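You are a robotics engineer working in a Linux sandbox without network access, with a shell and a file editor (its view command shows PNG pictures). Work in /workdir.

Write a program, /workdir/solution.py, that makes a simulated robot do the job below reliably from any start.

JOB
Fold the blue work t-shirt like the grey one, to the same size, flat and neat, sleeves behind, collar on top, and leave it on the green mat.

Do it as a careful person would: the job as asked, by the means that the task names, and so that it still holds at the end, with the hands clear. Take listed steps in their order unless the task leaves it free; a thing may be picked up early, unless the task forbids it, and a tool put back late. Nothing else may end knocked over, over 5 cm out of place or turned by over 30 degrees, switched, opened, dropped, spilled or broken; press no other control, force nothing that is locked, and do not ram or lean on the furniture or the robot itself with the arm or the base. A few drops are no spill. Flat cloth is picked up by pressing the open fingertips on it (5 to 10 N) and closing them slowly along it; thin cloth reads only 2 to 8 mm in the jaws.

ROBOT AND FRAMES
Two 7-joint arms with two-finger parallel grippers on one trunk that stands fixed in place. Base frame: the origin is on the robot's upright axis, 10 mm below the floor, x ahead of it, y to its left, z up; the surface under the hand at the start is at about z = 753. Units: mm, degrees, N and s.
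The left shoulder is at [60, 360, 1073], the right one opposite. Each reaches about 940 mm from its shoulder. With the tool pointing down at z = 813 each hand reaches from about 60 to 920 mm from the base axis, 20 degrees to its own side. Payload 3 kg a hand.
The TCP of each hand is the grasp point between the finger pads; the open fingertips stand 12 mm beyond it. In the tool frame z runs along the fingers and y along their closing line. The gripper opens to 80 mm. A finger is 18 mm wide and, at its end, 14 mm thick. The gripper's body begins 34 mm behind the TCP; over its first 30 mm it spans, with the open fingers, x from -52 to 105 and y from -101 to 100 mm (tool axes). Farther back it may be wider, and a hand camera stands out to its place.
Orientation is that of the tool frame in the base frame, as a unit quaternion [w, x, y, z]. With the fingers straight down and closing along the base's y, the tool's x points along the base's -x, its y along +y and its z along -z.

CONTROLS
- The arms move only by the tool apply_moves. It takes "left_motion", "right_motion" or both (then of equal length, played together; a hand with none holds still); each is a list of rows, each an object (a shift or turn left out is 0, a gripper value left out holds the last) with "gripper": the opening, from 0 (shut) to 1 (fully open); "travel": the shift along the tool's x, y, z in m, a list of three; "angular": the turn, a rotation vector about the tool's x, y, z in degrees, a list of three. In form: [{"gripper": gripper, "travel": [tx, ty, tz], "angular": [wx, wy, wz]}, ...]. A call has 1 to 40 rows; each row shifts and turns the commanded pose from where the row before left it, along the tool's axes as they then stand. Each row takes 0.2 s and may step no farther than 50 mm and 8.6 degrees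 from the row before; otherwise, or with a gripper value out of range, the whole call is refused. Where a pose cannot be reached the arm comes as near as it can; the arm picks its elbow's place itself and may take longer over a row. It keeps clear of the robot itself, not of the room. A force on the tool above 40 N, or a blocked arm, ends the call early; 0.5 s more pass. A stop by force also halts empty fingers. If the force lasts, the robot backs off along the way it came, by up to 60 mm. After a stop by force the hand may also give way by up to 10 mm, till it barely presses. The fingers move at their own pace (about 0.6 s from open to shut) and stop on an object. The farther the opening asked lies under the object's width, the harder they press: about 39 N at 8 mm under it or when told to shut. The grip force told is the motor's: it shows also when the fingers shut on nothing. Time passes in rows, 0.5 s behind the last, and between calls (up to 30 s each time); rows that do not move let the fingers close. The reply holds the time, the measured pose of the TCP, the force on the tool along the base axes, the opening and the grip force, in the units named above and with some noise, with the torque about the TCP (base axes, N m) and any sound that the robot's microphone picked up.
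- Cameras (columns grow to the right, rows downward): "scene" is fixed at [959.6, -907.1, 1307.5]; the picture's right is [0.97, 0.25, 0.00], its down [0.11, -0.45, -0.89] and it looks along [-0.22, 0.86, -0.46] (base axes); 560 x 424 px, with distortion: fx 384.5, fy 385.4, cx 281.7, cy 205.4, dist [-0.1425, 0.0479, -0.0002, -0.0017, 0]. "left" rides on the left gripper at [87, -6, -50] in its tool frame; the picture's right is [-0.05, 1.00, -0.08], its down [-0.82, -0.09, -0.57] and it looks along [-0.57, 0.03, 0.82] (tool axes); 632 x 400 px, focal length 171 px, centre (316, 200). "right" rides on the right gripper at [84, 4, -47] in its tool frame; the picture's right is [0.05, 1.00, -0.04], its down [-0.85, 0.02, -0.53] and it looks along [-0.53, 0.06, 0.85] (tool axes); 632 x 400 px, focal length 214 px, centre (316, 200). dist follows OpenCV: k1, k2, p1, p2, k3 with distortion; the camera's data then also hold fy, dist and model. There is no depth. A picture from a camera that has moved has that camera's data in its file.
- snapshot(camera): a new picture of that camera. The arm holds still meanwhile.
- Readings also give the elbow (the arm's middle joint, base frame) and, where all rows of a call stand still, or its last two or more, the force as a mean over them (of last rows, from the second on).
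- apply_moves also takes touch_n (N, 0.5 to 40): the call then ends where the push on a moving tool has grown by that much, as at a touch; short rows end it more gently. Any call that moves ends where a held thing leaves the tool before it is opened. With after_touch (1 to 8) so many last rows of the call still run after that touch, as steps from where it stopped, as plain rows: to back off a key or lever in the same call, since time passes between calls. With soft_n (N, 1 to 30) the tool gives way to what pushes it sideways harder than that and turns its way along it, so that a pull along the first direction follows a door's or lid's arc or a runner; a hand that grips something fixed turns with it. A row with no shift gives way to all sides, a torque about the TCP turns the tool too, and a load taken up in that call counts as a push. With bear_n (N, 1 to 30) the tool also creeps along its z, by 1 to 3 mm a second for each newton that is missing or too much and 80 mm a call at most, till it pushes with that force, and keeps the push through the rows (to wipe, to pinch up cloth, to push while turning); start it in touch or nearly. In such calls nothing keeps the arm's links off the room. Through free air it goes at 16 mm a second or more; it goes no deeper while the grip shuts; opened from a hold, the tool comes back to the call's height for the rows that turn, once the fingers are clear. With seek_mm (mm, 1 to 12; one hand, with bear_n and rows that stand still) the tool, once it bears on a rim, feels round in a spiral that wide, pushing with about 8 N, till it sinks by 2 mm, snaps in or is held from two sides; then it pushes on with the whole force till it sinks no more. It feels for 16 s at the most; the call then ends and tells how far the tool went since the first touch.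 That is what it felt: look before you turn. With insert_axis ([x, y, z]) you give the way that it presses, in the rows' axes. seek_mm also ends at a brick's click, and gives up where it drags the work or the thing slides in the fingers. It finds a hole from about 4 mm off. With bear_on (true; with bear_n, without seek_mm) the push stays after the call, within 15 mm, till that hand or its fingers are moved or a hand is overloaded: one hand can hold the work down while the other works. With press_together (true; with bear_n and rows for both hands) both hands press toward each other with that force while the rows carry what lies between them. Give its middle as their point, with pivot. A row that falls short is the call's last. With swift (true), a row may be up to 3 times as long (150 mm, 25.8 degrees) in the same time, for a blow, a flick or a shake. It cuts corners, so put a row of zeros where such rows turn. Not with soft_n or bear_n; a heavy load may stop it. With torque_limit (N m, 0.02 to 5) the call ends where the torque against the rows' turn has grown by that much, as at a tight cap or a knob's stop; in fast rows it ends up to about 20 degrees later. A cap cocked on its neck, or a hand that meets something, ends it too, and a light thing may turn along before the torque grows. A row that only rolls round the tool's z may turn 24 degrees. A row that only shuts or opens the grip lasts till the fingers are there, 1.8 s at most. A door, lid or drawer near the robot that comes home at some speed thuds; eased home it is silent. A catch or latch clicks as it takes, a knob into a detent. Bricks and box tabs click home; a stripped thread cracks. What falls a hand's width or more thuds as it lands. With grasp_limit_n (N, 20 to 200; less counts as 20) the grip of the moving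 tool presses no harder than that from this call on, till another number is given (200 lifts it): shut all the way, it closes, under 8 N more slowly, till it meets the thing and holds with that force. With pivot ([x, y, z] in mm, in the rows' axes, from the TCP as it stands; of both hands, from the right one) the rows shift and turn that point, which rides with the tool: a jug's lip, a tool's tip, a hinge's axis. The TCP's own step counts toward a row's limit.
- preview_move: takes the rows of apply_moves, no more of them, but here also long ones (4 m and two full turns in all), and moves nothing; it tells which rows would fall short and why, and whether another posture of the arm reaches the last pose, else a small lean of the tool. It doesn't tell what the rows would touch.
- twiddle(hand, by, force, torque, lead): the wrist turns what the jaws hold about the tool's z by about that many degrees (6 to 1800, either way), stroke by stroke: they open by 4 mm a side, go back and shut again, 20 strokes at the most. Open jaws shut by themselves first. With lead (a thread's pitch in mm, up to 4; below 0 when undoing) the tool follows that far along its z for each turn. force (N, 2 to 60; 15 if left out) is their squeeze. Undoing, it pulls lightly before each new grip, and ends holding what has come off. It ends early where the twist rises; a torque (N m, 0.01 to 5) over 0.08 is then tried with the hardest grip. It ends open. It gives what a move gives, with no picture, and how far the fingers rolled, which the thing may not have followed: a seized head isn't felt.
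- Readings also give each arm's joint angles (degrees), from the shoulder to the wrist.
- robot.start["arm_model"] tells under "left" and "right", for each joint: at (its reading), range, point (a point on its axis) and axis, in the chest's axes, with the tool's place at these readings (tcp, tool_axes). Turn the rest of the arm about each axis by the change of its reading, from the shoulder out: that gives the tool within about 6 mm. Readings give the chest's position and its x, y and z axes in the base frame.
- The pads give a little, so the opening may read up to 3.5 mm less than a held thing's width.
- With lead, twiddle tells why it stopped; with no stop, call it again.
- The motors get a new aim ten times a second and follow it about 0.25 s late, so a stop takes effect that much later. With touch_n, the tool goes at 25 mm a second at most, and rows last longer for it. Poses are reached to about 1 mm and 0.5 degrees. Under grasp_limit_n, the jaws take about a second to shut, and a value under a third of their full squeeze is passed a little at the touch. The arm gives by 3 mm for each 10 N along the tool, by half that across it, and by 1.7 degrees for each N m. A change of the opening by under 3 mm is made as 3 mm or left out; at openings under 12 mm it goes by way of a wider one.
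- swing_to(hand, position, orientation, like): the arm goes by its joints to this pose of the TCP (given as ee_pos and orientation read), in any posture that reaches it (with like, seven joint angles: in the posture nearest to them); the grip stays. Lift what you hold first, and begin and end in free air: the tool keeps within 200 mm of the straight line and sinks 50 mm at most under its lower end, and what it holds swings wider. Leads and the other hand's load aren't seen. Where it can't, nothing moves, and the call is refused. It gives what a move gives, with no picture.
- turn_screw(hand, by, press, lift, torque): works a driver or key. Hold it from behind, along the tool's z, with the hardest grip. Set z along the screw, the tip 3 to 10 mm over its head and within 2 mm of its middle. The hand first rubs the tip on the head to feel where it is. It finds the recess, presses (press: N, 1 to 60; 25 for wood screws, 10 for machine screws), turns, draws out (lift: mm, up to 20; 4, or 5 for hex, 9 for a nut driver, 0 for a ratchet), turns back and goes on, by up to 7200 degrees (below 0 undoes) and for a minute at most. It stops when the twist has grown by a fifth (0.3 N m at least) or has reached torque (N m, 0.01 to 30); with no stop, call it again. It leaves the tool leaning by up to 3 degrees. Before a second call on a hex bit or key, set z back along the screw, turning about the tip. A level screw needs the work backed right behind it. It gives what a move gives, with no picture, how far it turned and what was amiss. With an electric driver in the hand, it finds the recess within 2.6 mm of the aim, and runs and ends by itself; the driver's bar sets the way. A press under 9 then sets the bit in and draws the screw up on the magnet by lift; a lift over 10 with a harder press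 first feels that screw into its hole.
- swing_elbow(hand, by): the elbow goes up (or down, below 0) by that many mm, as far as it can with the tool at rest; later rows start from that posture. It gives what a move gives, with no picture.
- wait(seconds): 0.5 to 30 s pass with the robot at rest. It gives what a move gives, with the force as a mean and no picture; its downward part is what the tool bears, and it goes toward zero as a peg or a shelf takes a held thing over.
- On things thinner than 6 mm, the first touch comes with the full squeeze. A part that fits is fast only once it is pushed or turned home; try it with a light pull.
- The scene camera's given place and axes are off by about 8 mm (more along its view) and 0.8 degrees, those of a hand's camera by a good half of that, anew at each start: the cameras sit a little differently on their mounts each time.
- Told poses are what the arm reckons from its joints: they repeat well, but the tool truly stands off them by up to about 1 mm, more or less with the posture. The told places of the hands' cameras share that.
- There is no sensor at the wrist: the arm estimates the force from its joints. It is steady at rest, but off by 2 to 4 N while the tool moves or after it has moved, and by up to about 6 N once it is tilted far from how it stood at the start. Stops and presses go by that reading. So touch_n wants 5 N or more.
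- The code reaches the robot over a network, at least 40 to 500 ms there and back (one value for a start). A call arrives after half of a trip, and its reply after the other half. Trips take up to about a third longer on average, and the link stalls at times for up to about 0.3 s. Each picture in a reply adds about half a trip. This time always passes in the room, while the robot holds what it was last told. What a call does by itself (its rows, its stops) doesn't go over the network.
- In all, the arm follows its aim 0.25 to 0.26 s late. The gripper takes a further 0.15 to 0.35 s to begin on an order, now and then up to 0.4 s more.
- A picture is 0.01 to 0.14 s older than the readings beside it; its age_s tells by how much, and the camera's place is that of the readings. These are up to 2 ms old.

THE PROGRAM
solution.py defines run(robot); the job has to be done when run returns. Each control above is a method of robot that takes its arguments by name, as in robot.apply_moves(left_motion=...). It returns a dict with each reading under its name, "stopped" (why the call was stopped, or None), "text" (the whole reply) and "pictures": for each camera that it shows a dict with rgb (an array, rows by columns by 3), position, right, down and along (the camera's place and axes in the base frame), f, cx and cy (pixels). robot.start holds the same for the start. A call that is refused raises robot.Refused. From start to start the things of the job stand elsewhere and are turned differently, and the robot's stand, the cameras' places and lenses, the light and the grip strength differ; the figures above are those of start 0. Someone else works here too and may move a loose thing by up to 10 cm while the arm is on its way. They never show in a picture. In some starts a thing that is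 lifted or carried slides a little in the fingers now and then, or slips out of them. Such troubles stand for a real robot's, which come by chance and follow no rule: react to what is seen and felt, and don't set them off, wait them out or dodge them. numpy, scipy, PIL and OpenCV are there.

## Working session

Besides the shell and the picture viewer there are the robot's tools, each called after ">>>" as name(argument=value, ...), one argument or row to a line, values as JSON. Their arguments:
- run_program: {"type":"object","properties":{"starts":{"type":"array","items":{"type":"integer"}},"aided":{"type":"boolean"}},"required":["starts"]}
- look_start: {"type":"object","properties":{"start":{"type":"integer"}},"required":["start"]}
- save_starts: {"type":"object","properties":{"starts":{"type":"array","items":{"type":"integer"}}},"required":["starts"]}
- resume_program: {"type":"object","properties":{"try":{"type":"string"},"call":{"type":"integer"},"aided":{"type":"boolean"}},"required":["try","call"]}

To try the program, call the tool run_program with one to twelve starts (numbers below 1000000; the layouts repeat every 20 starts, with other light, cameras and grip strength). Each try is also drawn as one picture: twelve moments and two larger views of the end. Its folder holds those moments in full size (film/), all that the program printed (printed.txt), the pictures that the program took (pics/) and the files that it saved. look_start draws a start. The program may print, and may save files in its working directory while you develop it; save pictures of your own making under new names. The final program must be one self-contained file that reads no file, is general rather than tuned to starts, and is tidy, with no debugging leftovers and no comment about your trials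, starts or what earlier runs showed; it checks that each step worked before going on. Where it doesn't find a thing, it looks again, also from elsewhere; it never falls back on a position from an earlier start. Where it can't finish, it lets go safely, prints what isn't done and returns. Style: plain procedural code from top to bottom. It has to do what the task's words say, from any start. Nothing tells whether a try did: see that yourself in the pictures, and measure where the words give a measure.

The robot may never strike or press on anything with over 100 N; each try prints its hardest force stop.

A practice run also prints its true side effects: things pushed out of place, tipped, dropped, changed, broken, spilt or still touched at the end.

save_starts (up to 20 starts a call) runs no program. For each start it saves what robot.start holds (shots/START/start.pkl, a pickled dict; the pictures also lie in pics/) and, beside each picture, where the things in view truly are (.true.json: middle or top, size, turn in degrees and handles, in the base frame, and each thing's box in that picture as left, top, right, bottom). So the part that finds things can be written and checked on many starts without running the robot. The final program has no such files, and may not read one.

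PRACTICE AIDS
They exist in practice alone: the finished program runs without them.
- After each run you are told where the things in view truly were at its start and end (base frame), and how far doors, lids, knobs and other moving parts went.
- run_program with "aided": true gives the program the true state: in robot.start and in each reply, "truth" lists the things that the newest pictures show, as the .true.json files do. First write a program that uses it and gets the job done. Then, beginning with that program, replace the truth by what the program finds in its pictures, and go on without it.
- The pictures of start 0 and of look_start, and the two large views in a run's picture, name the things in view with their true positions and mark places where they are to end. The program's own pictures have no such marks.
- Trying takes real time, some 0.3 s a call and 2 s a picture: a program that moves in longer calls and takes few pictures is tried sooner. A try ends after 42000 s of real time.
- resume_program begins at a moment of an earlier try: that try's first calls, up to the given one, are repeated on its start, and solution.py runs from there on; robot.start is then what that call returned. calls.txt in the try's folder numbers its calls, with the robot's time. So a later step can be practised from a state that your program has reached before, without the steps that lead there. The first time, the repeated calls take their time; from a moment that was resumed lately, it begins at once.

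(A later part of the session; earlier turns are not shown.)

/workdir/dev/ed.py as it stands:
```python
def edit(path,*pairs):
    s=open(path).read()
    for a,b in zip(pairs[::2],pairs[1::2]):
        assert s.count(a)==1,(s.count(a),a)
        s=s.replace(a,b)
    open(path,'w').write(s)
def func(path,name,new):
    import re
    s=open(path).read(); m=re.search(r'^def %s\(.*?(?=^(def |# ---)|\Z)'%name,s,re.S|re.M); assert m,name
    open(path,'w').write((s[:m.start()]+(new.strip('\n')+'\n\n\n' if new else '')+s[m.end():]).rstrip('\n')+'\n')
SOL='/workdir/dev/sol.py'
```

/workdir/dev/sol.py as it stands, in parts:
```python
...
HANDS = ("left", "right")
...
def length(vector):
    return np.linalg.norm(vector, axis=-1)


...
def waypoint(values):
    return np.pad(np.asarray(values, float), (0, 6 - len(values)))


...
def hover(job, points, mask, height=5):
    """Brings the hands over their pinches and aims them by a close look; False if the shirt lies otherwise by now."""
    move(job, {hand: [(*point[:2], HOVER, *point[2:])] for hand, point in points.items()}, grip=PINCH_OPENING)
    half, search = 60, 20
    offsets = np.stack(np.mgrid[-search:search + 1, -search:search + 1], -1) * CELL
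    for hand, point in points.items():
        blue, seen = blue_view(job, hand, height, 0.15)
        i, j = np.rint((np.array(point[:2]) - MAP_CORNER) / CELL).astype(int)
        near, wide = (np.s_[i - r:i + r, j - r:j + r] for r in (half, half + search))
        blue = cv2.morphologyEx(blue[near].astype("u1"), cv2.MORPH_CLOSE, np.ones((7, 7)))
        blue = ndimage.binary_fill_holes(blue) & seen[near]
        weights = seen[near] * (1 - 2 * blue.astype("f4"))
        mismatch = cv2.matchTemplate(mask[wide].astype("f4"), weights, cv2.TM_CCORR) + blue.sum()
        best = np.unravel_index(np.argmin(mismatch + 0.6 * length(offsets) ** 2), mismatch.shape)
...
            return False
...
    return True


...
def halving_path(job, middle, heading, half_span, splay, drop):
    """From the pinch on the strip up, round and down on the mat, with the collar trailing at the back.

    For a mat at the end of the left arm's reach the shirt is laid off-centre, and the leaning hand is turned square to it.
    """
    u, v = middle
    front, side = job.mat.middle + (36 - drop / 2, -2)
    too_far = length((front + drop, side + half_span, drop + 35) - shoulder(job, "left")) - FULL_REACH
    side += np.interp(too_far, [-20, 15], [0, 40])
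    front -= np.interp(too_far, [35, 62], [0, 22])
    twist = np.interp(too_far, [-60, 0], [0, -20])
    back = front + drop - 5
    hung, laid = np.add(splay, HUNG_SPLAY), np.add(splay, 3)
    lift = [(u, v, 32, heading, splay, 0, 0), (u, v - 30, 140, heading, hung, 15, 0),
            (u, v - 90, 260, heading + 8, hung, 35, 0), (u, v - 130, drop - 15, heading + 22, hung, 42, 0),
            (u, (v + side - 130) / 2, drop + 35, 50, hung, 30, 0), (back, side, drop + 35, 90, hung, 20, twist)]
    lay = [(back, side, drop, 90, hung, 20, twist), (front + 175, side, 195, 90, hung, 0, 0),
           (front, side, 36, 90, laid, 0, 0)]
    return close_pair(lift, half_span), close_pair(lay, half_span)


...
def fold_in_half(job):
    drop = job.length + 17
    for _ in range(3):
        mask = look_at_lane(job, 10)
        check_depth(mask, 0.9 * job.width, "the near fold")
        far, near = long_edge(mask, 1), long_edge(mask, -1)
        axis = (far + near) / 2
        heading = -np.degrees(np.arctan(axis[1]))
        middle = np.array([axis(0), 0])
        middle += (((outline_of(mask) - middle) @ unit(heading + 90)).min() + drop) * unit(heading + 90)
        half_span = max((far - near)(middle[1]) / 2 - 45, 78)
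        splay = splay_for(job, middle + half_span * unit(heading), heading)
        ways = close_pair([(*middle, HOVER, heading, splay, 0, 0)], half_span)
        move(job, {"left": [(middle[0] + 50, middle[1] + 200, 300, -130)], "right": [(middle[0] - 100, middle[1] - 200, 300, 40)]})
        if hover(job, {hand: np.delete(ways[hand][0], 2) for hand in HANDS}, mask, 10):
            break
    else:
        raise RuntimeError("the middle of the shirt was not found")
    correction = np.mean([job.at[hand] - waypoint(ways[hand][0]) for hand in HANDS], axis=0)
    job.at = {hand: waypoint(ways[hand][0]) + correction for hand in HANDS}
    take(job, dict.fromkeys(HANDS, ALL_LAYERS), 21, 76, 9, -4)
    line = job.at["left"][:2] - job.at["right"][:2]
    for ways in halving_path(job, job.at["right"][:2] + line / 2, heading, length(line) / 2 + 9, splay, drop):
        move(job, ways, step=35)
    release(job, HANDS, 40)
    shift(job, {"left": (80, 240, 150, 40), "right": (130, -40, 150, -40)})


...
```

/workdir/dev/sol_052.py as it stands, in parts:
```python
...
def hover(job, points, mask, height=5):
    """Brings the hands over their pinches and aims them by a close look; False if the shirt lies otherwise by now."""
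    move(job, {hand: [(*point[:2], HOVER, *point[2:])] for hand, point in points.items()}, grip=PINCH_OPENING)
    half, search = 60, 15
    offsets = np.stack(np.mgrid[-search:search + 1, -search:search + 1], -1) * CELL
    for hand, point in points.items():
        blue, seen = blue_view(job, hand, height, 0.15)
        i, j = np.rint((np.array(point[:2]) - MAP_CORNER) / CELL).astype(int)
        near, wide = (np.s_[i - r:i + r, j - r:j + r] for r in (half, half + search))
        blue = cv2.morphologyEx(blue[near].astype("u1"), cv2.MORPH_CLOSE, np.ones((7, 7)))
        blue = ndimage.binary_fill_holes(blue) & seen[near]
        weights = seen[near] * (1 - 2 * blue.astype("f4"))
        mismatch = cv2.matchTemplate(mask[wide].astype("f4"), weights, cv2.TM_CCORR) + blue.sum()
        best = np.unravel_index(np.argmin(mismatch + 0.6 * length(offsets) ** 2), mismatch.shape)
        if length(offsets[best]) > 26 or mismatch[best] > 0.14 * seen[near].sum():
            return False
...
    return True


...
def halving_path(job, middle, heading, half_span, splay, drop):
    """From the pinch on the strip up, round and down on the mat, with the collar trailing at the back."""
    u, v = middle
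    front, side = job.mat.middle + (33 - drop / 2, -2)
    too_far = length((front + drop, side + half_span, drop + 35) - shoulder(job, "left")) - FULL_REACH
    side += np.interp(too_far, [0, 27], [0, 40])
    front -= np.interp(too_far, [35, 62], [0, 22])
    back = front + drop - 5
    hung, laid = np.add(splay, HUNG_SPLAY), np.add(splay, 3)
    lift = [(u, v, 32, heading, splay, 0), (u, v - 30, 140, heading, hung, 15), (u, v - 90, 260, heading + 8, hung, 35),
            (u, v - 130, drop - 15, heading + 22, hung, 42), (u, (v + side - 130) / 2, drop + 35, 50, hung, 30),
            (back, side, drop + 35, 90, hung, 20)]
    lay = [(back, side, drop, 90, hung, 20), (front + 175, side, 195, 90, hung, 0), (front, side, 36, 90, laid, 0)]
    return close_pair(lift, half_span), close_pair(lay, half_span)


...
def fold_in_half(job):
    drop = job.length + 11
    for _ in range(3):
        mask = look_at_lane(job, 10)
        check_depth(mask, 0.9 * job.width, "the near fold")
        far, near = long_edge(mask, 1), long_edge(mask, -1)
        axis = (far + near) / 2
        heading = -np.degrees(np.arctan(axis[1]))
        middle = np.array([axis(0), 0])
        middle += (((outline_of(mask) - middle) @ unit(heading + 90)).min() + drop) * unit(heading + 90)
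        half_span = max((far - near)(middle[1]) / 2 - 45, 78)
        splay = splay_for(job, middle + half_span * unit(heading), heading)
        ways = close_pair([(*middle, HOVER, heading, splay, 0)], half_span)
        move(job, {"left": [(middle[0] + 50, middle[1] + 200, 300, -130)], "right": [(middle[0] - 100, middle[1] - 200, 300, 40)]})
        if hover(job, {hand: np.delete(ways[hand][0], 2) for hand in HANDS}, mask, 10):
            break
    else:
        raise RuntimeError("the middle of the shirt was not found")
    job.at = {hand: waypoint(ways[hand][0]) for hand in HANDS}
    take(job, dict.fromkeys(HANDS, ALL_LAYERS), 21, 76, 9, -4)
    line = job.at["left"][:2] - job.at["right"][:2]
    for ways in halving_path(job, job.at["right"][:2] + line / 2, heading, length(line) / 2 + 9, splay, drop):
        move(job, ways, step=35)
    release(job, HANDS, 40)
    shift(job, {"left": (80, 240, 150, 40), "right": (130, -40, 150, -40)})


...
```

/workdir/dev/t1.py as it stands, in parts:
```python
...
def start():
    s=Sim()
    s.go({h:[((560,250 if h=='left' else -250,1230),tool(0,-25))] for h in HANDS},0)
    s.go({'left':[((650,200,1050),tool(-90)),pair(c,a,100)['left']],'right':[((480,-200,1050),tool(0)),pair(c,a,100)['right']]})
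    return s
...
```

```bash
cd /workdir && python3 dev/endm.py runs/05[678]*; for r in runs/05[678]*; do sed -n 2,5p $r/log.txt | cut -c1-300; done
```

```text
  1 t=167.4 l[438, -233, 398] F[0, -2, 1] w6.1/21 j28,64,40,52,-0,-0,-103 r[439, -404, 398] F[-1, 3, 1] w7.5/17 j103,-55,-92,88,-23,81,-77
  2 t=172.6 l[83, -234, 37] F[3, -4, 1] w6.1/20 j57,47,8,100,3,22,-36 r[82, -408, 35] F[1, 4, 2] w7.8/17 j68,-46,-118,160,-61,36,-72
  3 t=174.5 l[84, -233, 37] F[0, 0, 1] w40.1/0 j57,47,8,100,3,22,-36 r[82, -409, 35] F[-1, 0, 1] w39.4/0 j68,-46,-118,160,-61,36,-72
  4 t=176.0 l[79, -231, 104] F[0, 1, -1] w40.1/0 j56,38,10,103,3,29,-36 r[80, -407, 106] F[0, -1, 1] w39.8/0 j49,-46,-93,164,-48,48,-77
  1 t=166.7 l[421, -248, 394] F[1, -9, 2] w7.2/19 j43,76,37,25,-6,12,-100 r[427, -428, 395] F[-1, 7, -1] w7.7/19 j90,-81,-74,95,-41,91,-66 left hand out of reach, approached as far as the arm can: row 30 (row 30: the arm is stretched; short by 11.0 mm and 2.0 degrees)
  2 t=167.5 l[420, -249, 391] F[1, -9, 1] w7.2/18 j43,76,37,25,-6,11,-100 r[428, -429, 380] F[-1, 10, 2] w7.7/20 j89,-82,-74,97,-43,89,-66 left hand out of reach, approached as far as the arm can: row 1 (row 1: the arm is stretched; short by 15.0 mm and 2.0 degrees)
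  3 t=168.3 l[420, -249, 386] F[1, -9, -1] w7.2/18 j43,75,34,27,-2,10,-101 r[427, -430, 363] F[-1, 11, 2] w7.7/20 j88,-83,-76,99,-44,88,-67 left hand out of reach, approached as far as the arm can: row 1 (row 1: the arm is stretched; short by 25.0 mm and 2.0 degrees)
  4 t=172.8 l[73, -255, 41] F[1, -3, 2] w7.2/18 j65,50,6,92,5,26,-38 r[70, -431, 36] F[2, 5, 0] w7.7/19 j39,-73,-114,155,-65,70,-77
  1 t=191.2 l[432, -240, 393] F[2, -2, 1] w7.9/5 j30,63,22,46,-14,2,-75 r[434, -416, 389] F[-1, 3, 0] w6.8/26 j128,-76,-83,59,-38,94,-75
  2 t=196.1 l[84, -240, 35] F[2, -3, 4] w8.3/7 j49,50,11,92,-10,35,-26 r[82, -414, 36] F[2, 3, 1] w6.8/26 j70,-75,-115,148,-73,50,-70
  3 t=202.2 l[84, -240, 34] F[2, 2, 1] w40.1/0 j49,50,11,92,-10,35,-26 r[81, -414, 37] F[0, 0, 0] w40.0/0 j70,-75,-115,148,-73,49,-70
  4 t=203.7 l[82, -240, 105] F[1, 2, -1] w40.1/0 j47,42,13,94,-9,41,-27 r[81, -416, 106] F[1, -1, 0] w40.0/0 j64,-72,-103,152,-63,55,-70
```

View /workdir/pics/t.png

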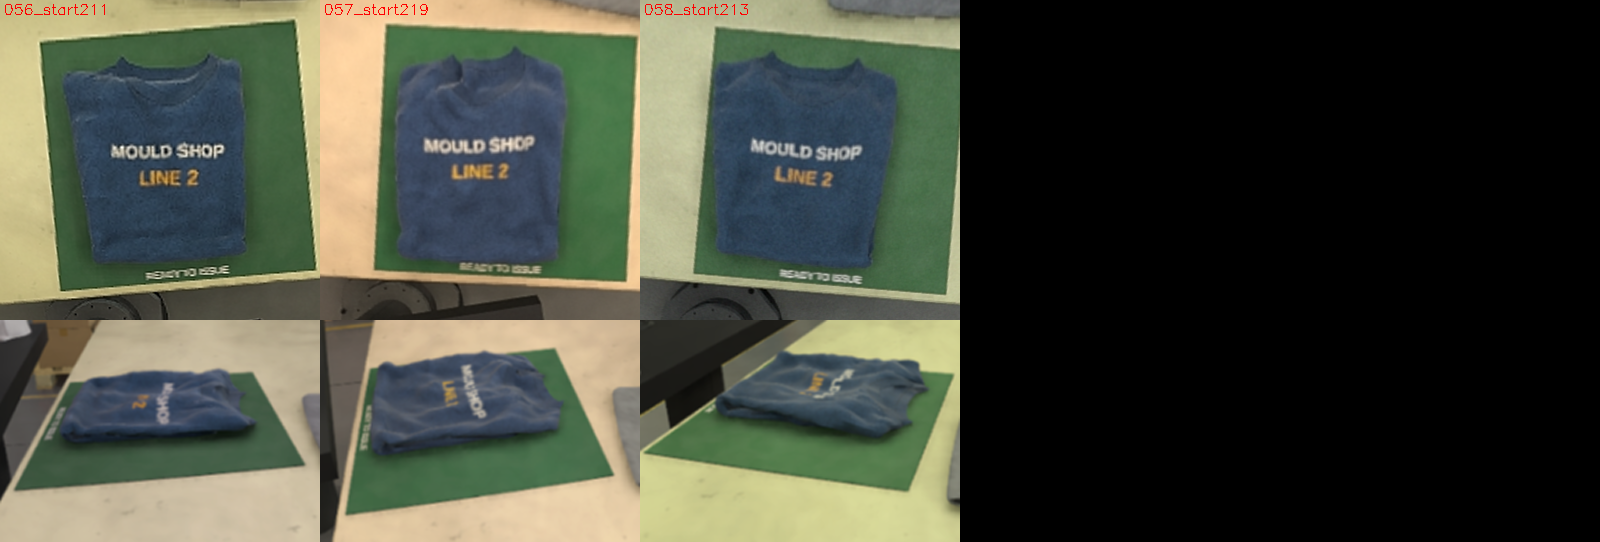

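```bash
cd /workdir/dev && cp sol_052.py sol.py && cat > /tmp/e.py <<'EOF'
from ed import *
edit(SOL,
"half, search = 60, 15","half, search = 60, 20",
"length(offsets[best]) > 26","length(offsets[best]) > 36",
"drop = job.length + 11","drop = job.length + 17",
"(33 - drop / 2, -2)","(36 - drop / 2, -2)",
"np.interp(too_far, [0, 27], [0, 40])","np.interp(too_far, [0, 45], [0, 40])",
"np.interp(too_far, [35, 62], [0, 22])","np.interp(too_far, [0, 30], [0, 16])",
"    job.at = {hand: waypoint(ways[hand][0]) for hand in HANDS}\n",
"    correction = np.mean([job.at[hand] - waypoint(ways[hand][0]) for hand in HANDS], axis=0)\n    job.at = {hand: waypoint(ways[hand][0]) + correction for hand in HANDS}\n")
EOF
PYTHONPATH=. python3 /tmp/e.py; cd ..; cp dev/sol.py dev/sol_059.py; cp dev/sol.py solution.py; diff dev/sol_042.py solution.py
```

```text
40,42c40,43
< FOLD_ROLL = 29    # a side fold settles this far outside the line that was pinched
< HEM_FLARE = 9     # the hem is pinched this much farther out than the shoulder
< EDGE_INSET = 24   # a pinch lies this far from the cloth's edge
---
> FOLD_ROLL = 32    # a side fold settles this far outside the line that was pinched
> HEM_FLARE = 6     # the hem is pinched this much farther out than the shoulder
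> TOP_INSET = 20    # a pinch lies this near the shoulder seam, or it drags the shirt's front along its back
> HEM_INSET = 30    # a pinch lies this far inside the hem, to catch both front and back
435c436
<     half, search = 60, 15
---
>     half, search = 60, 20
446c447
<         if length(offsets[best]) > 26 or mismatch[best] > 0.14 * seen[near].sum():
---
>         if length(offsets[best]) > 36 or mismatch[best] > 0.14 * seen[near].sum():
448c449
<         job.at[hand] = job.at[hand] + waypoint(0.6 * offsets[best])
---
>         job.at[hand] = job.at[hand] - waypoint(offsets[best])
559c560
<     front, side = job.mat.middle + (33 - drop / 2, -2)
---
>     front, side = job.mat.middle + (36 - drop / 2, -2)
561,562c562,563
<     side += np.interp(too_far, [0, 27], [0, 40])
<     front -= np.interp(too_far, [35, 62], [0, 22])
---
>     side += np.interp(too_far, [0, 45], [0, 40])
>     front -= np.interp(too_far, [0, 30], [0, 16])
584,585c585,586
<     left = fold_line(job) / shirt.scale
<     return on_shirt(shirt, np.interp(left, *HALF_OUTLINE[3:6].T[::-1]) + EDGE_INSET, left)
---
>     left = (fold_line(job) - 5) / shirt.scale
>     return on_shirt(shirt, np.interp(left, *HALF_OUTLINE[3:6].T[::-1]) + TOP_INSET, left)
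635c636
<     return {"left": (*(corner + 20 * hem + 31 * seam), yaw), "right": (*top, shirt.heading + 180, pitch)}
---
>     return {"left": (*(corner + 28 * hem + 34 * seam), yaw), "right": (*top, shirt.heading + 180, pitch)}
657c658
<     return (SHIRT_LENGTH - 14) * job.scale - 2 * EDGE_INSET
---
>     return SHIRT_LENGTH * job.scale - TOP_INSET - HEM_INSET
686c687
<         point = edge_point(mask, middle + (fold_line(job) + HEM_FLARE, 0), 90) - (0, EDGE_INSET)
---
>         point = edge_point(mask, middle + (fold_line(job) + HEM_FLARE, 0), 90) - (0, HEM_INSET)
707c708
<     width = 2 * fold_line(job) - 6
---
>     width = 2 * fold_line(job)
715,716c716,717
<         top = edge_point(mask, on_edge - width * unit(heading), heading - 90) + EDGE_INSET * unit(heading + 90)
<         hem = edge_point(mask, on_edge - hem_width * unit(heading), heading + 90) - EDGE_INSET * unit(heading + 90)
---
>         top = edge_point(mask, on_edge - width * unit(heading), heading - 90) + TOP_INSET * unit(heading + 90)
>         hem = edge_point(mask, on_edge - hem_width * unit(heading), heading + 90) - HEM_INSET * unit(heading + 90)
741c742
<     drop = job.length + 11
---
>     drop = job.length + 17
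758c759,760
<     job.at = {hand: waypoint(ways[hand][0]) for hand in HANDS}
---
>     correction = np.mean([job.at[hand] - waypoint(ways[hand][0]) for hand in HANDS], axis=0)
>     job.at = {hand: waypoint(ways[hand][0]) + correction for hand in HANDS}
```

>>> run_program(
  starts=[310,311,312,313,314,315,316,317,318,319],
)

```text
start 310: the program ran to its end; ended at 236 s after 124 calls; force stops 0; side effects: none; picture: runs/059_start310/film.png
truly, at the start (base frame, mm): green mat top [618.0, -238.0, 735.0], turned -87.0 degrees; blue work t-shirt middle [674.0, 413.0, 735.0], its own corners (two of the hem, then the upper outer ends) [[489.0, 697.0, 734.0], [810.0, 326.0, 740.0], [852.0, 57.0, 733.0], [742.0, 772.0, 733.0]], the middle of its top edge [927.0, 435.0, 733.0], 75% lying open
truly, at the end (base frame, mm): green mat top [618.0, -238.0, 735.0], turned -87.0 degrees; blue work t-shirt middle [605.0, -244.0, 748.0], its own corners (two of the hem, then the upper outer ends) [[708.0, -198.0, 742.0], [740.0, -304.0, 740.0], [686.0, -194.0, 752.0], [693.0, -254.0, 741.0]], the middle of its top edge [789.0, -247.0, 736.0], 29% lying open
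folded shirt: 290 x 362 mm, grey one: 288 x 355 mm

start 311: the program ran to its end; ended at 233 s after 125 calls; force stops 0; side effects: none; picture: runs/059_start311/film.png
truly, at the start (base frame, mm): green mat top [485.0, -396.0, 737.0], turned -96.0 degrees; blue work t-shirt middle [606.0, 297.0, 738.0], its own corners (two of the hem, then the upper outer ends) [[502.0, 620.0, 736.0], [714.0, 177.0, 742.0], [684.0, -94.0, 735.0], [766.0, 626.0, 735.0]], the middle of its top edge [855.0, 251.0, 736.0], 75% lying open
truly, at the end (base frame, mm): green mat top [485.0, -396.0, 737.0], turned -96.0 degrees; blue work t-shirt middle [466.0, -384.0, 752.0], its own corners (two of the hem, then the upper outer ends) [[619.0, -333.0, 745.0], [596.0, -466.0, 747.0], [563.0, -364.0, 775.0], [551.0, -406.0, 746.0]], the middle of its top edge [632.0, -395.0, 740.0], 28% lying open
folded shirt: 307 x 343 mm, grey one: 283 x 350 mm

start 312: the program ran to its end; ended at 214 s after 124 calls; force stops 0; side effects: none; picture: runs/059_start312/film.png
truly, at the start (base frame, mm): green mat top [461.0, -388.0, 748.0], turned -91.0 degrees; blue work t-shirt middle [549.0, 292.0, 748.0], its own corners (two of the hem, then the upper outer ends) [[437.0, 612.0, 747.0], [660.0, 175.0, 753.0], [636.0, -96.0, 746.0], [700.0, 625.0, 746.0]], the middle of its top edge [799.0, 253.0, 747.0], 75% lying open
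truly, at the end (base frame, mm): green mat top [461.0, -388.0, 748.0], turned -91.0 degrees; blue work t-shirt middle [441.0, -386.0, 760.0], its own corners (two of the hem, then the upper outer ends) [[570.0, -349.0, 754.0], [590.0, -470.0, 754.0], [506.0, -341.0, 762.0], [555.0, -414.0, 759.0]], the middle of its top edge [617.0, -411.0, 750.0], 28% lying open
folded shirt: 290 x 352 mm, grey one: 280 x 346 mm

start 313: the program ran to its end; ended at 248 s after 131 calls; force stops 0; side effects: none; picture: runs/059_start313/film.png
truly, at the start (base frame, mm): green mat top [574.0, -372.0, 737.0], turned -90.0 degrees; blue work t-shirt middle [634.0, 320.0, 738.0], its own corners (two of the hem, then the upper outer ends) [[473.0, 618.0, 736.0], [762.0, 222.0, 742.0], [782.0, -50.0, 735.0], [731.0, 672.0, 735.0]], the middle of its top edge [888.0, 321.0, 736.0], 75% lying open
truly, at the end (base frame, mm): green mat top [574.0, -372.0, 737.0], turned -90.0 degrees; blue work t-shirt middle [534.0, -342.0, 750.0], its own corners (two of the hem, then the upper outer ends) [[680.0, -301.0, 749.0], [720.0, -458.0, 749.0], [586.0, -394.0, 761.0], [642.0, -350.0, 753.0]], the middle of its top edge [697.0, -352.0, 739.0], 27% lying open
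folded shirt: 284 x 344 mm, grey one: 281 x 348 mm

start 314: the program ran to its end; ended at 211 s after 123 calls; force stops 0; side effects: none; picture: runs/059_start314/film.png
truly, at the start (base frame, mm): green mat top [481.0, -194.0, 747.0], turned -89.0 degrees; blue work t-shirt middle [592.0, 483.0, 747.0], its own corners (two of the hem, then the upper outer ends) [[459.0, 795.0, 746.0], [711.0, 374.0, 752.0], [706.0, 101.0, 745.0], [721.0, 825.0, 745.0]], the middle of its top edge [845.0, 461.0, 745.0], 75% lying open
truly, at the end (base frame, mm): green mat top [481.0, -194.0, 747.0], turned -89.0 degrees; blue work t-shirt middle [461.0, -202.0, 760.0], its own corners (two of the hem, then the upper outer ends) [[596.0, -122.0, 751.0], [571.0, -262.0, 753.0], [548.0, -156.0, 769.0], [535.0, -210.0, 753.0]], the middle of its top edge [644.0, -219.0, 748.0], 28% lying open
folded shirt: 282 x 364 mm, grey one: 286 x 356 mm

start 315: the program ran to its end; ended at 241 s after 128 calls; force stops 0; side effects: none; picture: runs/059_start315/film.png
truly, at the start (base frame, mm): green mat top [519.0, -140.0, 736.0], turned -82.0 degrees; blue work t-shirt middle [497.0, 552.0, 736.0], its own corners (two of the hem, then the upper outer ends) [[312.0, 836.0, 735.0], [632.0, 465.0, 741.0], [674.0, 195.0, 734.0], [566.0, 911.0, 734.0]], the middle of its top edge [749.0, 573.0, 734.0], 75% lying open
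truly, at the end (base frame, mm): green mat top [519.0, -140.0, 736.0], turned -82.0 degrees; blue work t-shirt middle [491.0, -151.0, 751.0], its own corners (two of the hem, then the upper outer ends) [[608.0, -89.0, 746.0], [646.0, -216.0, 745.0], [540.0, -77.0, 759.0], [557.0, -122.0, 754.0]], the middle of its top edge [673.0, -154.0, 739.0], 27% lying open
folded shirt: 268 x 350 mm, grey one: 283 x 349 mm

start 316: the program ran to its end; ended at 224 s after 119 calls; force stops 0; side effects: none; picture: runs/059_start316/film.png
truly, at the start (base frame, mm): green mat top [634.0, -279.0, 739.0], turned -81.0 degrees; blue work t-shirt middle [604.0, 394.0, 739.0], its own corners (two of the hem, then the upper outer ends) [[445.0, 693.0, 738.0], [731.0, 295.0, 744.0], [749.0, 23.0, 737.0], [703.0, 745.0, 737.0]], the middle of its top edge [857.0, 392.0, 737.0], 75% lying open
truly, at the end (base frame, mm): green mat top [634.0, -279.0, 739.0], turned -81.0 degrees; blue work t-shirt middle [616.0, -287.0, 752.0], its own corners (two of the hem, then the upper outer ends) [[729.0, -195.0, 743.0], [785.0, -345.0, 743.0], [692.0, -254.0, 761.0], [717.0, -306.0, 748.0]], the middle of its top edge [797.0, -276.0, 740.0], 28% lying open
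folded shirt: 290 x 352 mm, grey one: 282 x 352 mm

start 317: the program ran to its end; ended at 236 s after 123 calls; force stops 0; side effects: none; picture: runs/059_start317/film.png
truly, at the start (base frame, mm): green mat top [587.0, -120.0, 734.0], turned -76.0 degrees; blue work t-shirt middle [524.0, 547.0, 735.0], its own corners (two of the hem, then the upper outer ends) [[289.0, 791.0, 733.0], [673.0, 487.0, 739.0], [765.0, 230.0, 732.0], [523.0, 912.0, 732.0]], the middle of its top edge [768.0, 615.0, 733.0], 75% lying open
truly, at the end (base frame, mm): green mat top [587.0, -120.0, 734.0], turned -76.0 degrees; blue work t-shirt middle [569.0, -132.0, 747.0], its own corners (two of the hem, then the upper outer ends) [[687.0, -22.0, 750.0], [733.0, -154.0, 749.0], [617.0, -71.0, 745.0], [651.0, -128.0, 740.0]], the middle of its top edge [745.0, -104.0, 736.0], 27% lying open
folded shirt: 275 x 343 mm, grey one: 277 x 341 mm

start 318: the program ran to its end; ended at 263 s after 122 calls; force stops 0; side effects: none; picture: runs/059_start318/film.png
truly, at the start (base frame, mm): green mat top [552.0, -252.0, 736.0], turned -91.0 degrees; blue work t-shirt middle [645.0, 396.0, 736.0], its own corners (two of the hem, then the upper outer ends) [[501.0, 703.0, 735.0], [768.0, 291.0, 741.0], [772.0, 19.0, 735.0], [762.0, 742.0, 734.0]], the middle of its top edge [898.0, 382.0, 734.0], 75% lying open
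truly, at the end (base frame, mm): green mat top [552.0, -252.0, 736.0], turned -91.0 degrees; blue work t-shirt middle [532.0, -257.0, 748.0], its own corners (two of the hem, then the upper outer ends) [[649.0, -223.0, 741.0], [672.0, -348.0, 747.0], [604.0, -192.0, 755.0], [613.0, -278.0, 741.0]], the middle of its top edge [719.0, -283.0, 737.0], 29% lying open
folded shirt: 286 x 370 mm, grey one: 289 x 360 mm

start 319: the program ran to its end; ended at 243 s after 128 calls; force stops 1, the hardest at 48 N; side effects: none; picture: runs/059_start319/film.png
truly, at the start (base frame, mm): green mat top [429.0, -473.0, 734.0], turned -101.0 degrees; blue work t-shirt middle [623.0, 182.0, 735.0], its own corners (two of the hem, then the upper outer ends) [[554.0, 514.0, 733.0], [718.0, 52.0, 739.0], [659.0, -215.0, 732.0], [817.0, 492.0, 732.0]], the middle of its top edge [866.0, 110.0, 733.0], 75% lying open
truly, at the end (base frame, mm): green mat top [429.0, -473.0, 734.0], turned -101.0 degrees; blue work t-shirt middle [402.0, -426.0, 749.0], its own corners (two of the hem, then the upper outer ends) [[520.0, -435.0, 751.0], [487.0, -533.0, 737.0], [506.0, -440.0, 760.0], [485.0, -468.0, 752.0]], the middle of its top edge [585.0, -443.0, 736.0], 29% lying open
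folded shirt: 292 x 366 mm, grey one: 286 x 352 mm
```

```bash
cd /workdir && python3 dev/endm.py runs/059*
```

```text
(no output)
```

View /workdir/pics/t.png

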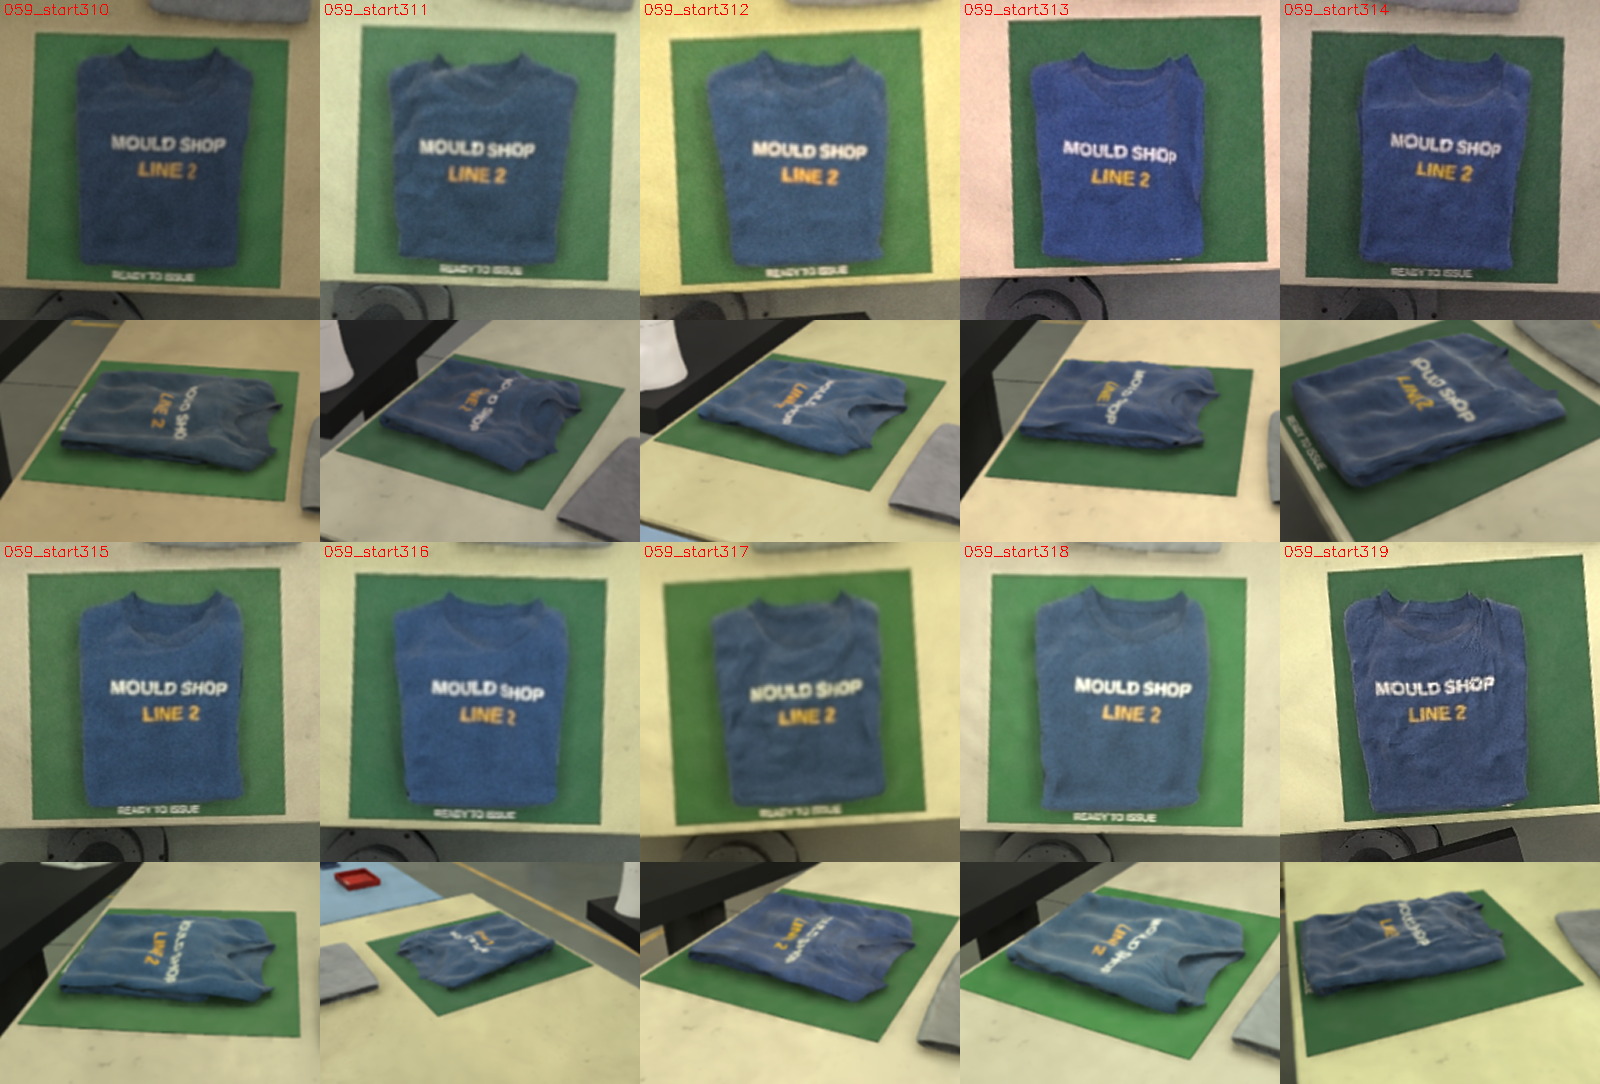

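```bash
cd /workdir && for s in 319 311; do awk '{printf "%s:%.1f%s ", $1, $2-p, ($4=="apply_moves"?"":substr($4,1,2)) $5 $6 $7; p=$2}' runs/059_start$s/calls.txt; echo; echo; done
```

```text
1:3.5 2:1.5 3:0.1sn 4:3.5 5:8.6 6:1.6 7:1.5 8:3.4 9:0.1sn 10:2.3 11:0.0sn 12:2.5 13:0.1sn 14:0.2sn 15:3.2 16:0.1sn 17:1.2 18:1.2 19:2.8 20:1.5 21:2.6 22:1.2 23:1.3 24:2.8 25:0.0sn 26:0.2sn 27:4.9 28:0.1sn 29:0.2sn 30:1.2 31:1.2 32:1.2 33:12.3 34:1.6 35:5.5 36:0.8 37:0.8 38:0.9 39:0.8 40:5.5 41:0.7 42:1.2 43:1.9 44:4.1 45:0.0sn 46:2.7 47:0.1sn 48:1.3 49:1.1 50:2.2 51:1.6 52:3.9 53:0.9 54:0.7 55:0.9 56:3.5 57:0.8 58:6.3 59:1.4 60:2.9 61:0.1sn 62:0.2sn 63:2.9 64:0.1sn 65:0.2sn 66:1.2 67:1.9 68:1.2 69:3.6 70:1.5 71:2.8 72:0.8 73:0.8 74:0.8 75:3.0 76:0.7 77:5.6 78:1.3 79:3.0 80:0.1sn 81:3.2 82:0.0sn 83:0.2sn 84:2.2 85:2.1 86:0.0sn 87:0.2sn 88:1.3 89:1.1 90:3.2 91:2.0 92:6.9 93:1.0 94:0.8 95:4.4 96:6.0 97:1.6 98:2.4 99:2.9 100:2.2 101:0.1sn 102:3.8 103:1.3 104:1.4 105:1.5 106:1.2 107:1.0 108:1.3 109:1.2 110:0.9 111:1.4 112:1.1 113:0.8 114:2.7 115:1.3 116:1.4 117:1.5 118:1.2 119:1.0 120:1.9 121:1.1 122:1.6 123:1.9 124:1.1 125:1.0 126:3.9 127:6.3sw 128:0.1sn 

1:3.0 2:0.8 3:0.1sn 4:3.1 5:8.8 6:1.6 7:3.2 8:0.1sn 9:1.9 10:0.2sn 11:2.5 12:0.1sn 13:0.3sn 14:3.1 15:0.1sn 16:1.5 17:1.2 18:3.0 19:1.5 20:3.5 21:1.8 22:1.3 23:2.8 24:0.1sn 25:0.2sn 26:4.8 27:0.2sn 28:0.2sn 29:1.4 30:1.2 31:12.0 32:1.6 33:5.2 34:0.9 35:0.7 36:0.9 37:0.8 38:5.4 39:0.8 40:1.7 41:2.5 42:3.6 43:0.1sn 44:2.9 45:0.1sn 46:1.3 47:1.2 48:3.2 49:1.6 50:4.0 51:0.9 52:0.8 53:3.6 54:0.8 55:2.1 56:1.4 57:2.8 58:1.9sw 59:0.1sn 60:0.2sn 61:3.0 62:0.1sn 63:0.2sn 64:1.3 65:1.2 66:1.2 67:8.0 68:1.6 69:2.8 70:0.8 71:0.8 72:0.8 73:0.8 74:2.8 75:0.8 76:1.4 77:1.4 78:3.1 79:0.1sn 80:3.4 81:0.1sn 82:0.2sn 83:2.4 84:2.0 85:0.1sn 86:0.2sn 87:1.3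 88:1.2 89:7.8 90:1.6 91:6.4 92:4.7 93:1.6 94:1.5 95:2.0 96:3.4 97:2.2 98:0.1sn 99:4.1 100:1.2 101:1.5 102:1.4 103:1.2 104:0.8 105:1.2 106:1.2 107:1.0 108:1.3 109:1.2 110:0.8 111:2.7 112:1.1 113:1.3 114:1.4 115:1.4 116:1.0 117:1.2 118:1.2 119:0.8 120:1.3 121:1.2 122:0.8 123:3.1 124:4.6sw 125:0.1sn 
```

View /workdir/runs/059_start319/film.png

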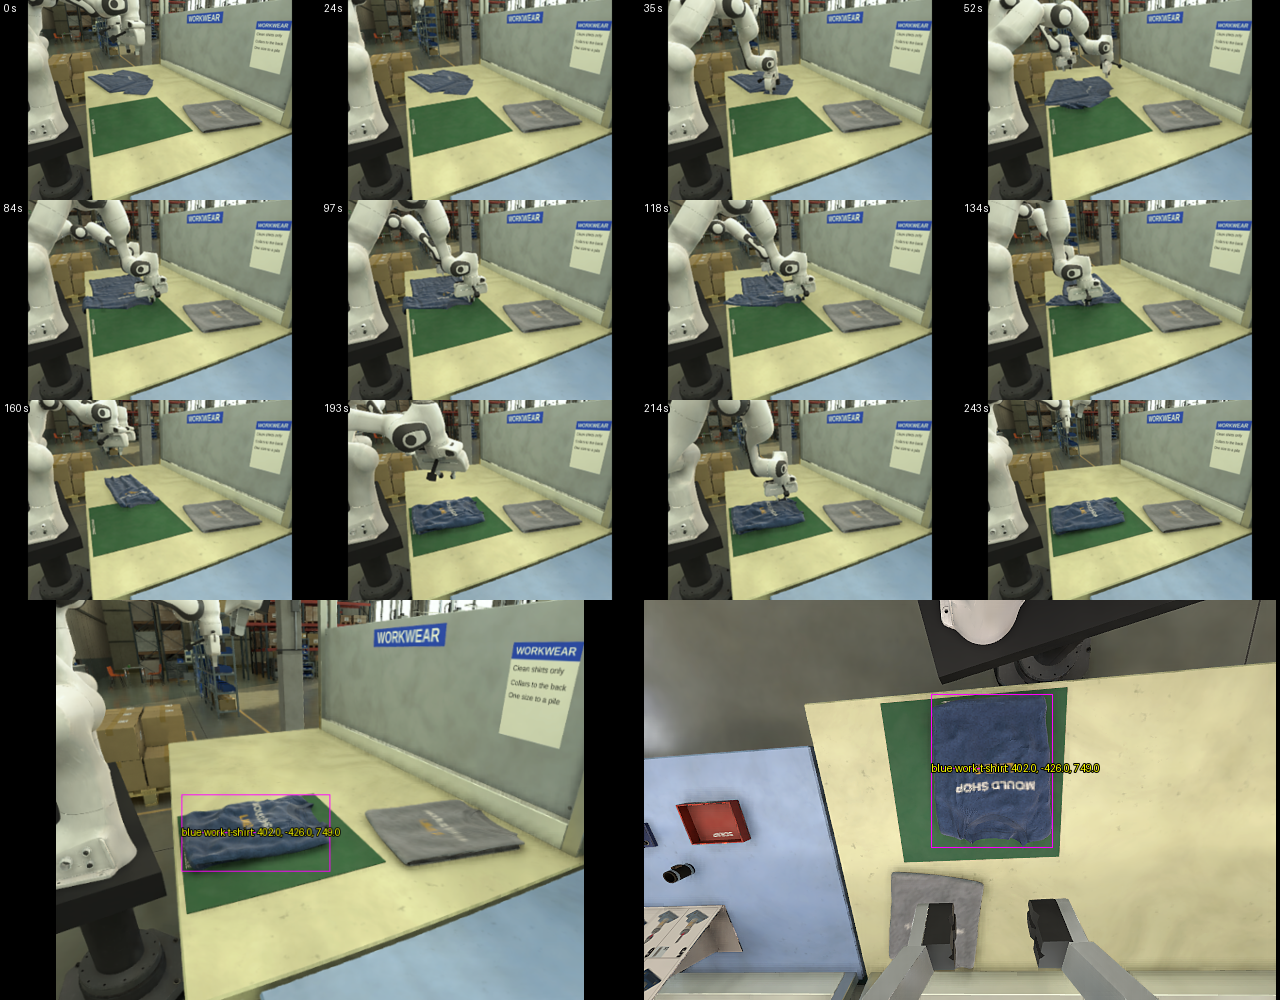

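```bash
cd /workdir && cat > solution.py <<'EOF'
def run(robot):
    print(robot.start["stopped"])
    print("\n".join(l for l in robot.start["text"].split("\n") if not l.startswith(("chest","left_el","right_el","left_or","right_or","left_mo","right_mo"))))
EOF
grep -l "force" runs/0[345]*/log.txt | head; for r in runs/052*; do sed -n '4,9p' $r/log.txt | grep -v snap | sed 's/ j[-0-9,]*//; s/ w[0-9./]*//' | cut -c1-110 | head -4 | tr '\n' '|'; echo; done
```

```text
runs/049_start155/log.txt
  4 t=6.6 r[625, -106, 50] F[-1, 1, -2]|  5 t=15.2 r[626, -105, 2] F[0, 2, 2]|  6 t=16.9 r[625, -105, 1] F[-1, 1, 1]|  7 t=18.5 r[625, -105, 1] F[-3, 0, 7]|
  4 t=6.7 r[552, -271, 50] F[1, 2, 1]|  5 t=13.6 r[552, -272, 17] F[-1, 1, 0]|  6 t=15.3 r[552, -272, 17] F[-4, 1, 8]|  7 t=18.6 r[543, -195, 550] F[1, 2, 0]|
  4 t=7.0 r[558, -264, 51] F[2, 0, 0]|  5 t=15.8 r[558, -265, 6] F[4, 0, 2]|  6 t=17.6 r[558, -264, 6] F[2, -1, 7]|  7 t=20.9 r[504, -282, 561] F[2, -1, -2]|
  4 t=7.5 r[517, -235, 49] F[1, 1, -2]|  5 t=13.9 r[517, -235, 19] F[1, 0, 0]|  6 t=15.7 r[517, -235, 19] F[0, -1, 6]|  7 t=19.0 r[522, -246, 548] F[0, 1, -2]|
  4 t=6.2 r[554, -274, 52] F[0, -1, 0]|  5 t=12.6 r[555, -274, 18] F[0, -1, 0]|  6 t=14.3 r[555, -274, 18] F[-3, -1, 8]|  7 t=17.3 r[492, -301, 548] F[2, -2, -2]|
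  4 t=6.4 r[515, -188, 50] F[1, 2, 0]|  5 t=14.8 r[515, -188, 8] F[0, 1, 0]|  6 t=16.5 r[515, -188, 8] F[0, 2, 6]|  7 t=19.7 r[514, -266, 558] F[1, 1, -1]|
  4 t=6.5 r[614, -289, 51] F[0, 1, 1]|  5 t=13.4 r[613, -289, 17] F[1, 0, 0]|  6 t=15.1 r[614, -289, 17] F[-1, 0, 6]|  7 t=18.3 r[490, -307, 551] F[2, 1, 1]|
  4 t=7.4 r[531, -400, 50] F[0, 0, 0]|  5 t=16.3 r[531, -400, 5] F[0, 1, 2]|  6 t=17.9 r[531, -400, 5] F[-1, 1, 7]|  7 t=21.1 r[541, -193, 563] F[-1, -1, -1]|
  4 t=6.9 r[611, -364, 50] F[-1, 1, 2]|  5 t=15.9 r[612, -364, 4] F[0, -1, 2]|  6 t=17.6 r[612, -364, 4] F[-1, -1, 6]|  7 t=20.9 r[519, -250, 563] F[0, 0, 0]|
  4 t=7.1 r[553, -137, 50] F[0, -1, -1]|  5 t=15.8 r[554, -137, 3] F[-3, -1, 6]|  6 t=17.3 r[554, -136, 3] F[0, -1, 0]|  7 t=19.0 r[554, -137, 3] F[-1, 0, 6]|
  4 t=7.0 r[479, -477, 50] F[-2, 1, 0]|  5 t=15.6 r[479, -478, 2] F[0, -1, 1]|  6 t=16.8 r[480, -478, 2] F[-1, -1, 0]|  7 t=18.3 r[480, -478, 2] F[-2, 0, 6]|
  4 t=6.2 r[672, -203, 51] F[-2, 0, -2]|  5 t=12.3 r[671, -202, 21] F[-1, 0, 2]|  6 t=13.8 r[672, -202, 21] F[-2, 0, 6]|  7 t=17.0 r[463, -342, 547] F[-1, 1, -2]|
```

>>> resume_program(
  try="059_start319",
  call=6,
)

```text
start 319: the program ran to its end; ended at 19 s after 0 calls; force stops 0; side effects: none; picture: runs/060_start319/film.png
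truly, at the start (base frame, mm): green mat top [429.0, -473.0, 734.0], turned -101.0 degrees; blue work t-shirt middle [623.0, 182.0, 735.0], its own corners (two of the hem, then the upper outer ends) [[554.0, 514.0, 733.0], [718.0, 52.0, 739.0], [659.0, -215.0, 732.0], [817.0, 492.0, 732.0]], the middle of its top edge [866.0, 110.0, 733.0], 75% lying open
truly, at the end (base frame, mm): green mat top [429.0, -473.0, 734.0], turned -101.0 degrees; blue work t-shirt middle [623.0, 182.0, 735.0], its own corners (two of the hem, then the upper outer ends) [[554.0, 514.0, 733.0], [718.0, 52.0, 739.0], [659.0, -215.0, 732.0], [817.0, 492.0, 732.0]], the middle of its top edge [866.0, 110.0, 733.0], 75% lying open; folded grey t-shirt middle [825.0, -708.0, 741.0], turned -111.0 degrees
stopped in row 5 (right hand): the force on the tool changed by as much as was asked; the commanded pose now lies on the row's line, as far along as the tool got
t: 18.8
left_ee_pos: [560.1, 399.2, 1294.8]
left_wrist_force: [-2.1, 1.2, 0.3]
left_width: 80.0
left_finger_force: 0.1
left_joint angles: [9.6, 0.8, -13.8, 82.4, -0.8, 108.7, -4.3]
right_ee_pos: [473.6, -481.8, 745.8]
right_wrist_force: [1.0, 0.1, -2.5]
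right_width: 60.0
right_finger_force: 0.0
right_joint angles: [-14.0, 25.6, -1.4, 146.7, 4.1, 7.9, -8.6]
right joints allow a turn about the tool's z of: [170.0, -250.0]
stopped in row 5 (right hand): the force on the tool changed by as much as was asked; the commanded pose now lies on the row's line, as far along as the tool got
```

```bash
cd /workdir && cat > solution.py <<'EOF'
def run(robot):
    print(robot.start["stopped"], robot.start["left_ee_pos"], robot.start["right_ee_pos"])
    print("\n".join(l for l in robot.start["text"].split("\n") if not l.startswith(("chest","left_","right_"))))
EOF
```

```text
(no output)
```

>>> resume_program(
  try="059_start319",
  call=95,
)

```text
start 319: the program ran to its end; ended at 183 s after 0 calls; force stops 1, the hardest at 48 N; side effects: wt shirt is still touched; picture: runs/061_start319/film.png
truly, at the start (base frame, mm): green mat top [429.0, -473.0, 734.0], turned -101.0 degrees; blue work t-shirt middle [623.0, 182.0, 735.0], its own corners (two of the hem, then the upper outer ends) [[554.0, 514.0, 733.0], [718.0, 52.0, 739.0], [659.0, -215.0, 732.0], [817.0, 492.0, 732.0]], the middle of its top edge [866.0, 110.0, 733.0], 75% lying open
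truly, at the end (base frame, mm): green mat top [429.0, -473.0, 734.0], turned -101.0 degrees; blue work t-shirt middle [403.0, -426.0, 751.0], its own corners (two of the hem, then the upper outer ends) [[519.0, -436.0, 752.0], [487.0, -533.0, 739.0], [505.0, -441.0, 761.0], [484.0, -469.0, 753.0]], the middle of its top edge [585.0, -444.0, 736.0], 27% lying open
None [288.0, -322.3, 772.7] [251.7, -496.3, 766.9]
t: 182.6
left joints allow a turn about the tool's z of: [210.0, -180.0]
right joints allow a turn about the tool's z of: [250.0, -130.0]
stops so far: 1, the hardest at 48 N
```

>>> resume_program(
  try="059_start319",
  call=67,
)

```text
start 319: the program ran to its end; ended at 129 s after 0 calls; force stops 1, the hardest at 48 N; side effects: wt shirt is still touched; picture: runs/062_start319/film.png
truly, at the start (base frame, mm): green mat top [429.0, -473.0, 734.0], turned -101.0 degrees; blue work t-shirt middle [623.0, 182.0, 735.0], its own corners (two of the hem, then the upper outer ends) [[554.0, 514.0, 733.0], [718.0, 52.0, 739.0], [659.0, -215.0, 732.0], [817.0, 492.0, 732.0]], the middle of its top edge [866.0, 110.0, 733.0], 75% lying open
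truly, at the end (base frame, mm): green mat top [429.0, -473.0, 734.0], turned -101.0 degrees; blue work t-shirt middle [581.0, -58.0, 736.0], its own corners (two of the hem, then the upper outer ends) [[702.0, 275.0, 733.0], [503.0, 327.0, 739.0], [260.0, -152.0, 735.0], [482.0, -204.0, 732.0]], the middle of its top edge [573.0, -364.0, 736.0], 68% lying open
stopped in row 3 (right hand): the force on the tool passed its limit at 48 N (the readings are from after the stop); the commanded pose is now the measured one [582.0, 271.9, 746.4] [459.8, -312.5, 748.3]
t: 128.8
left joints allow a turn about the tool's z of: [160.0, -260.0]
right joints allow a turn about the tool's z of: [240.0, -190.0]
stops so far: 1, the hardest at 48 N
stopped in row 3 (right hand): the force on the tool passed its limit at 48 N (the readings are from after the stop); the commanded pose is now the measured one
```

```bash
cd /workdir && cat > solution.py <<'EOF'
def show(r):
    print(r["t"], r["stopped"], *[r[h+k] for h in ("left","right") for k in ("_ee_pos","_wrist_force","_joint angles")], r["right_orientation"])
def run(robot):
    show(robot.start)
    for i in range(2):
        show(robot.apply_moves(left_motion=[{"gripper":0.75}]*3, right_motion=[{"gripper":0.75}]*3, bear_n=7))
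EOF
for s in 219 211 213 204; do sed -n '/^fold_near_side/,/-> pinch/p' runs/052_start$s/log.txt | tail -5 | head -3 | sed 's/l\[.* r\[/r[/' | cut -c1-120; done
```

```text
  66 t=124.2 r[230, -225, 20] F[-1, -1, 0] w60.1/0 j4,23,1,152,-1,6,-72
  67 t=125.3 r[230, -225, 17] F[-3, -1, 8] w59.9/0 j4,23,1,152,-1,5,-72
  68 t=128.7 r[231, -224, 18] F[-1, -2, 7] w3.2/29 j6,23,0,151,-1,5,-71
  66 t=124.0 r[230, -261, 18] F[-1, -1, 3] w59.8/0 j1,25,4,146,-9,9,-72
  67 t=125.2 r[230, -261, 17] F[-1, -1, 6] w59.8/0 j1,25,3,146,-9,9,-72
  68 t=129.6 r[231, -260, 17] F[0, 0, 9] w3.4/29 j1,25,3,146,-9,9,-72
  66 t=135.2 r[227, -294, 20] F[0, 0, 2] w60.1/0 j-1,31,7,132,-12,18,-70
  67 t=136.5 r[227, -294, 18] F[-1, 1, 5] w60.1/0 j-1,31,7,132,-12,17,-70
  68 t=140.2 r[228, -294, 18] F[1, 1, 7] w2.5/29 j-1,31,7,132,-12,17,-70
  68 t=142.9 r[239, -265, 17] F[-1, 0, 7] w60.1/0 j4,22,6,148,-12,10,-69
  69 t=144.3 r[238, -265, 17] F[-1, 0, 7] w60.1/0 j4,22,6,148,-12,10,-69
  70 t=152.2 r[239, -265, 18] F[3, 2, 7] w3.6/9 j4,22,6,148,-13,10,-69
```

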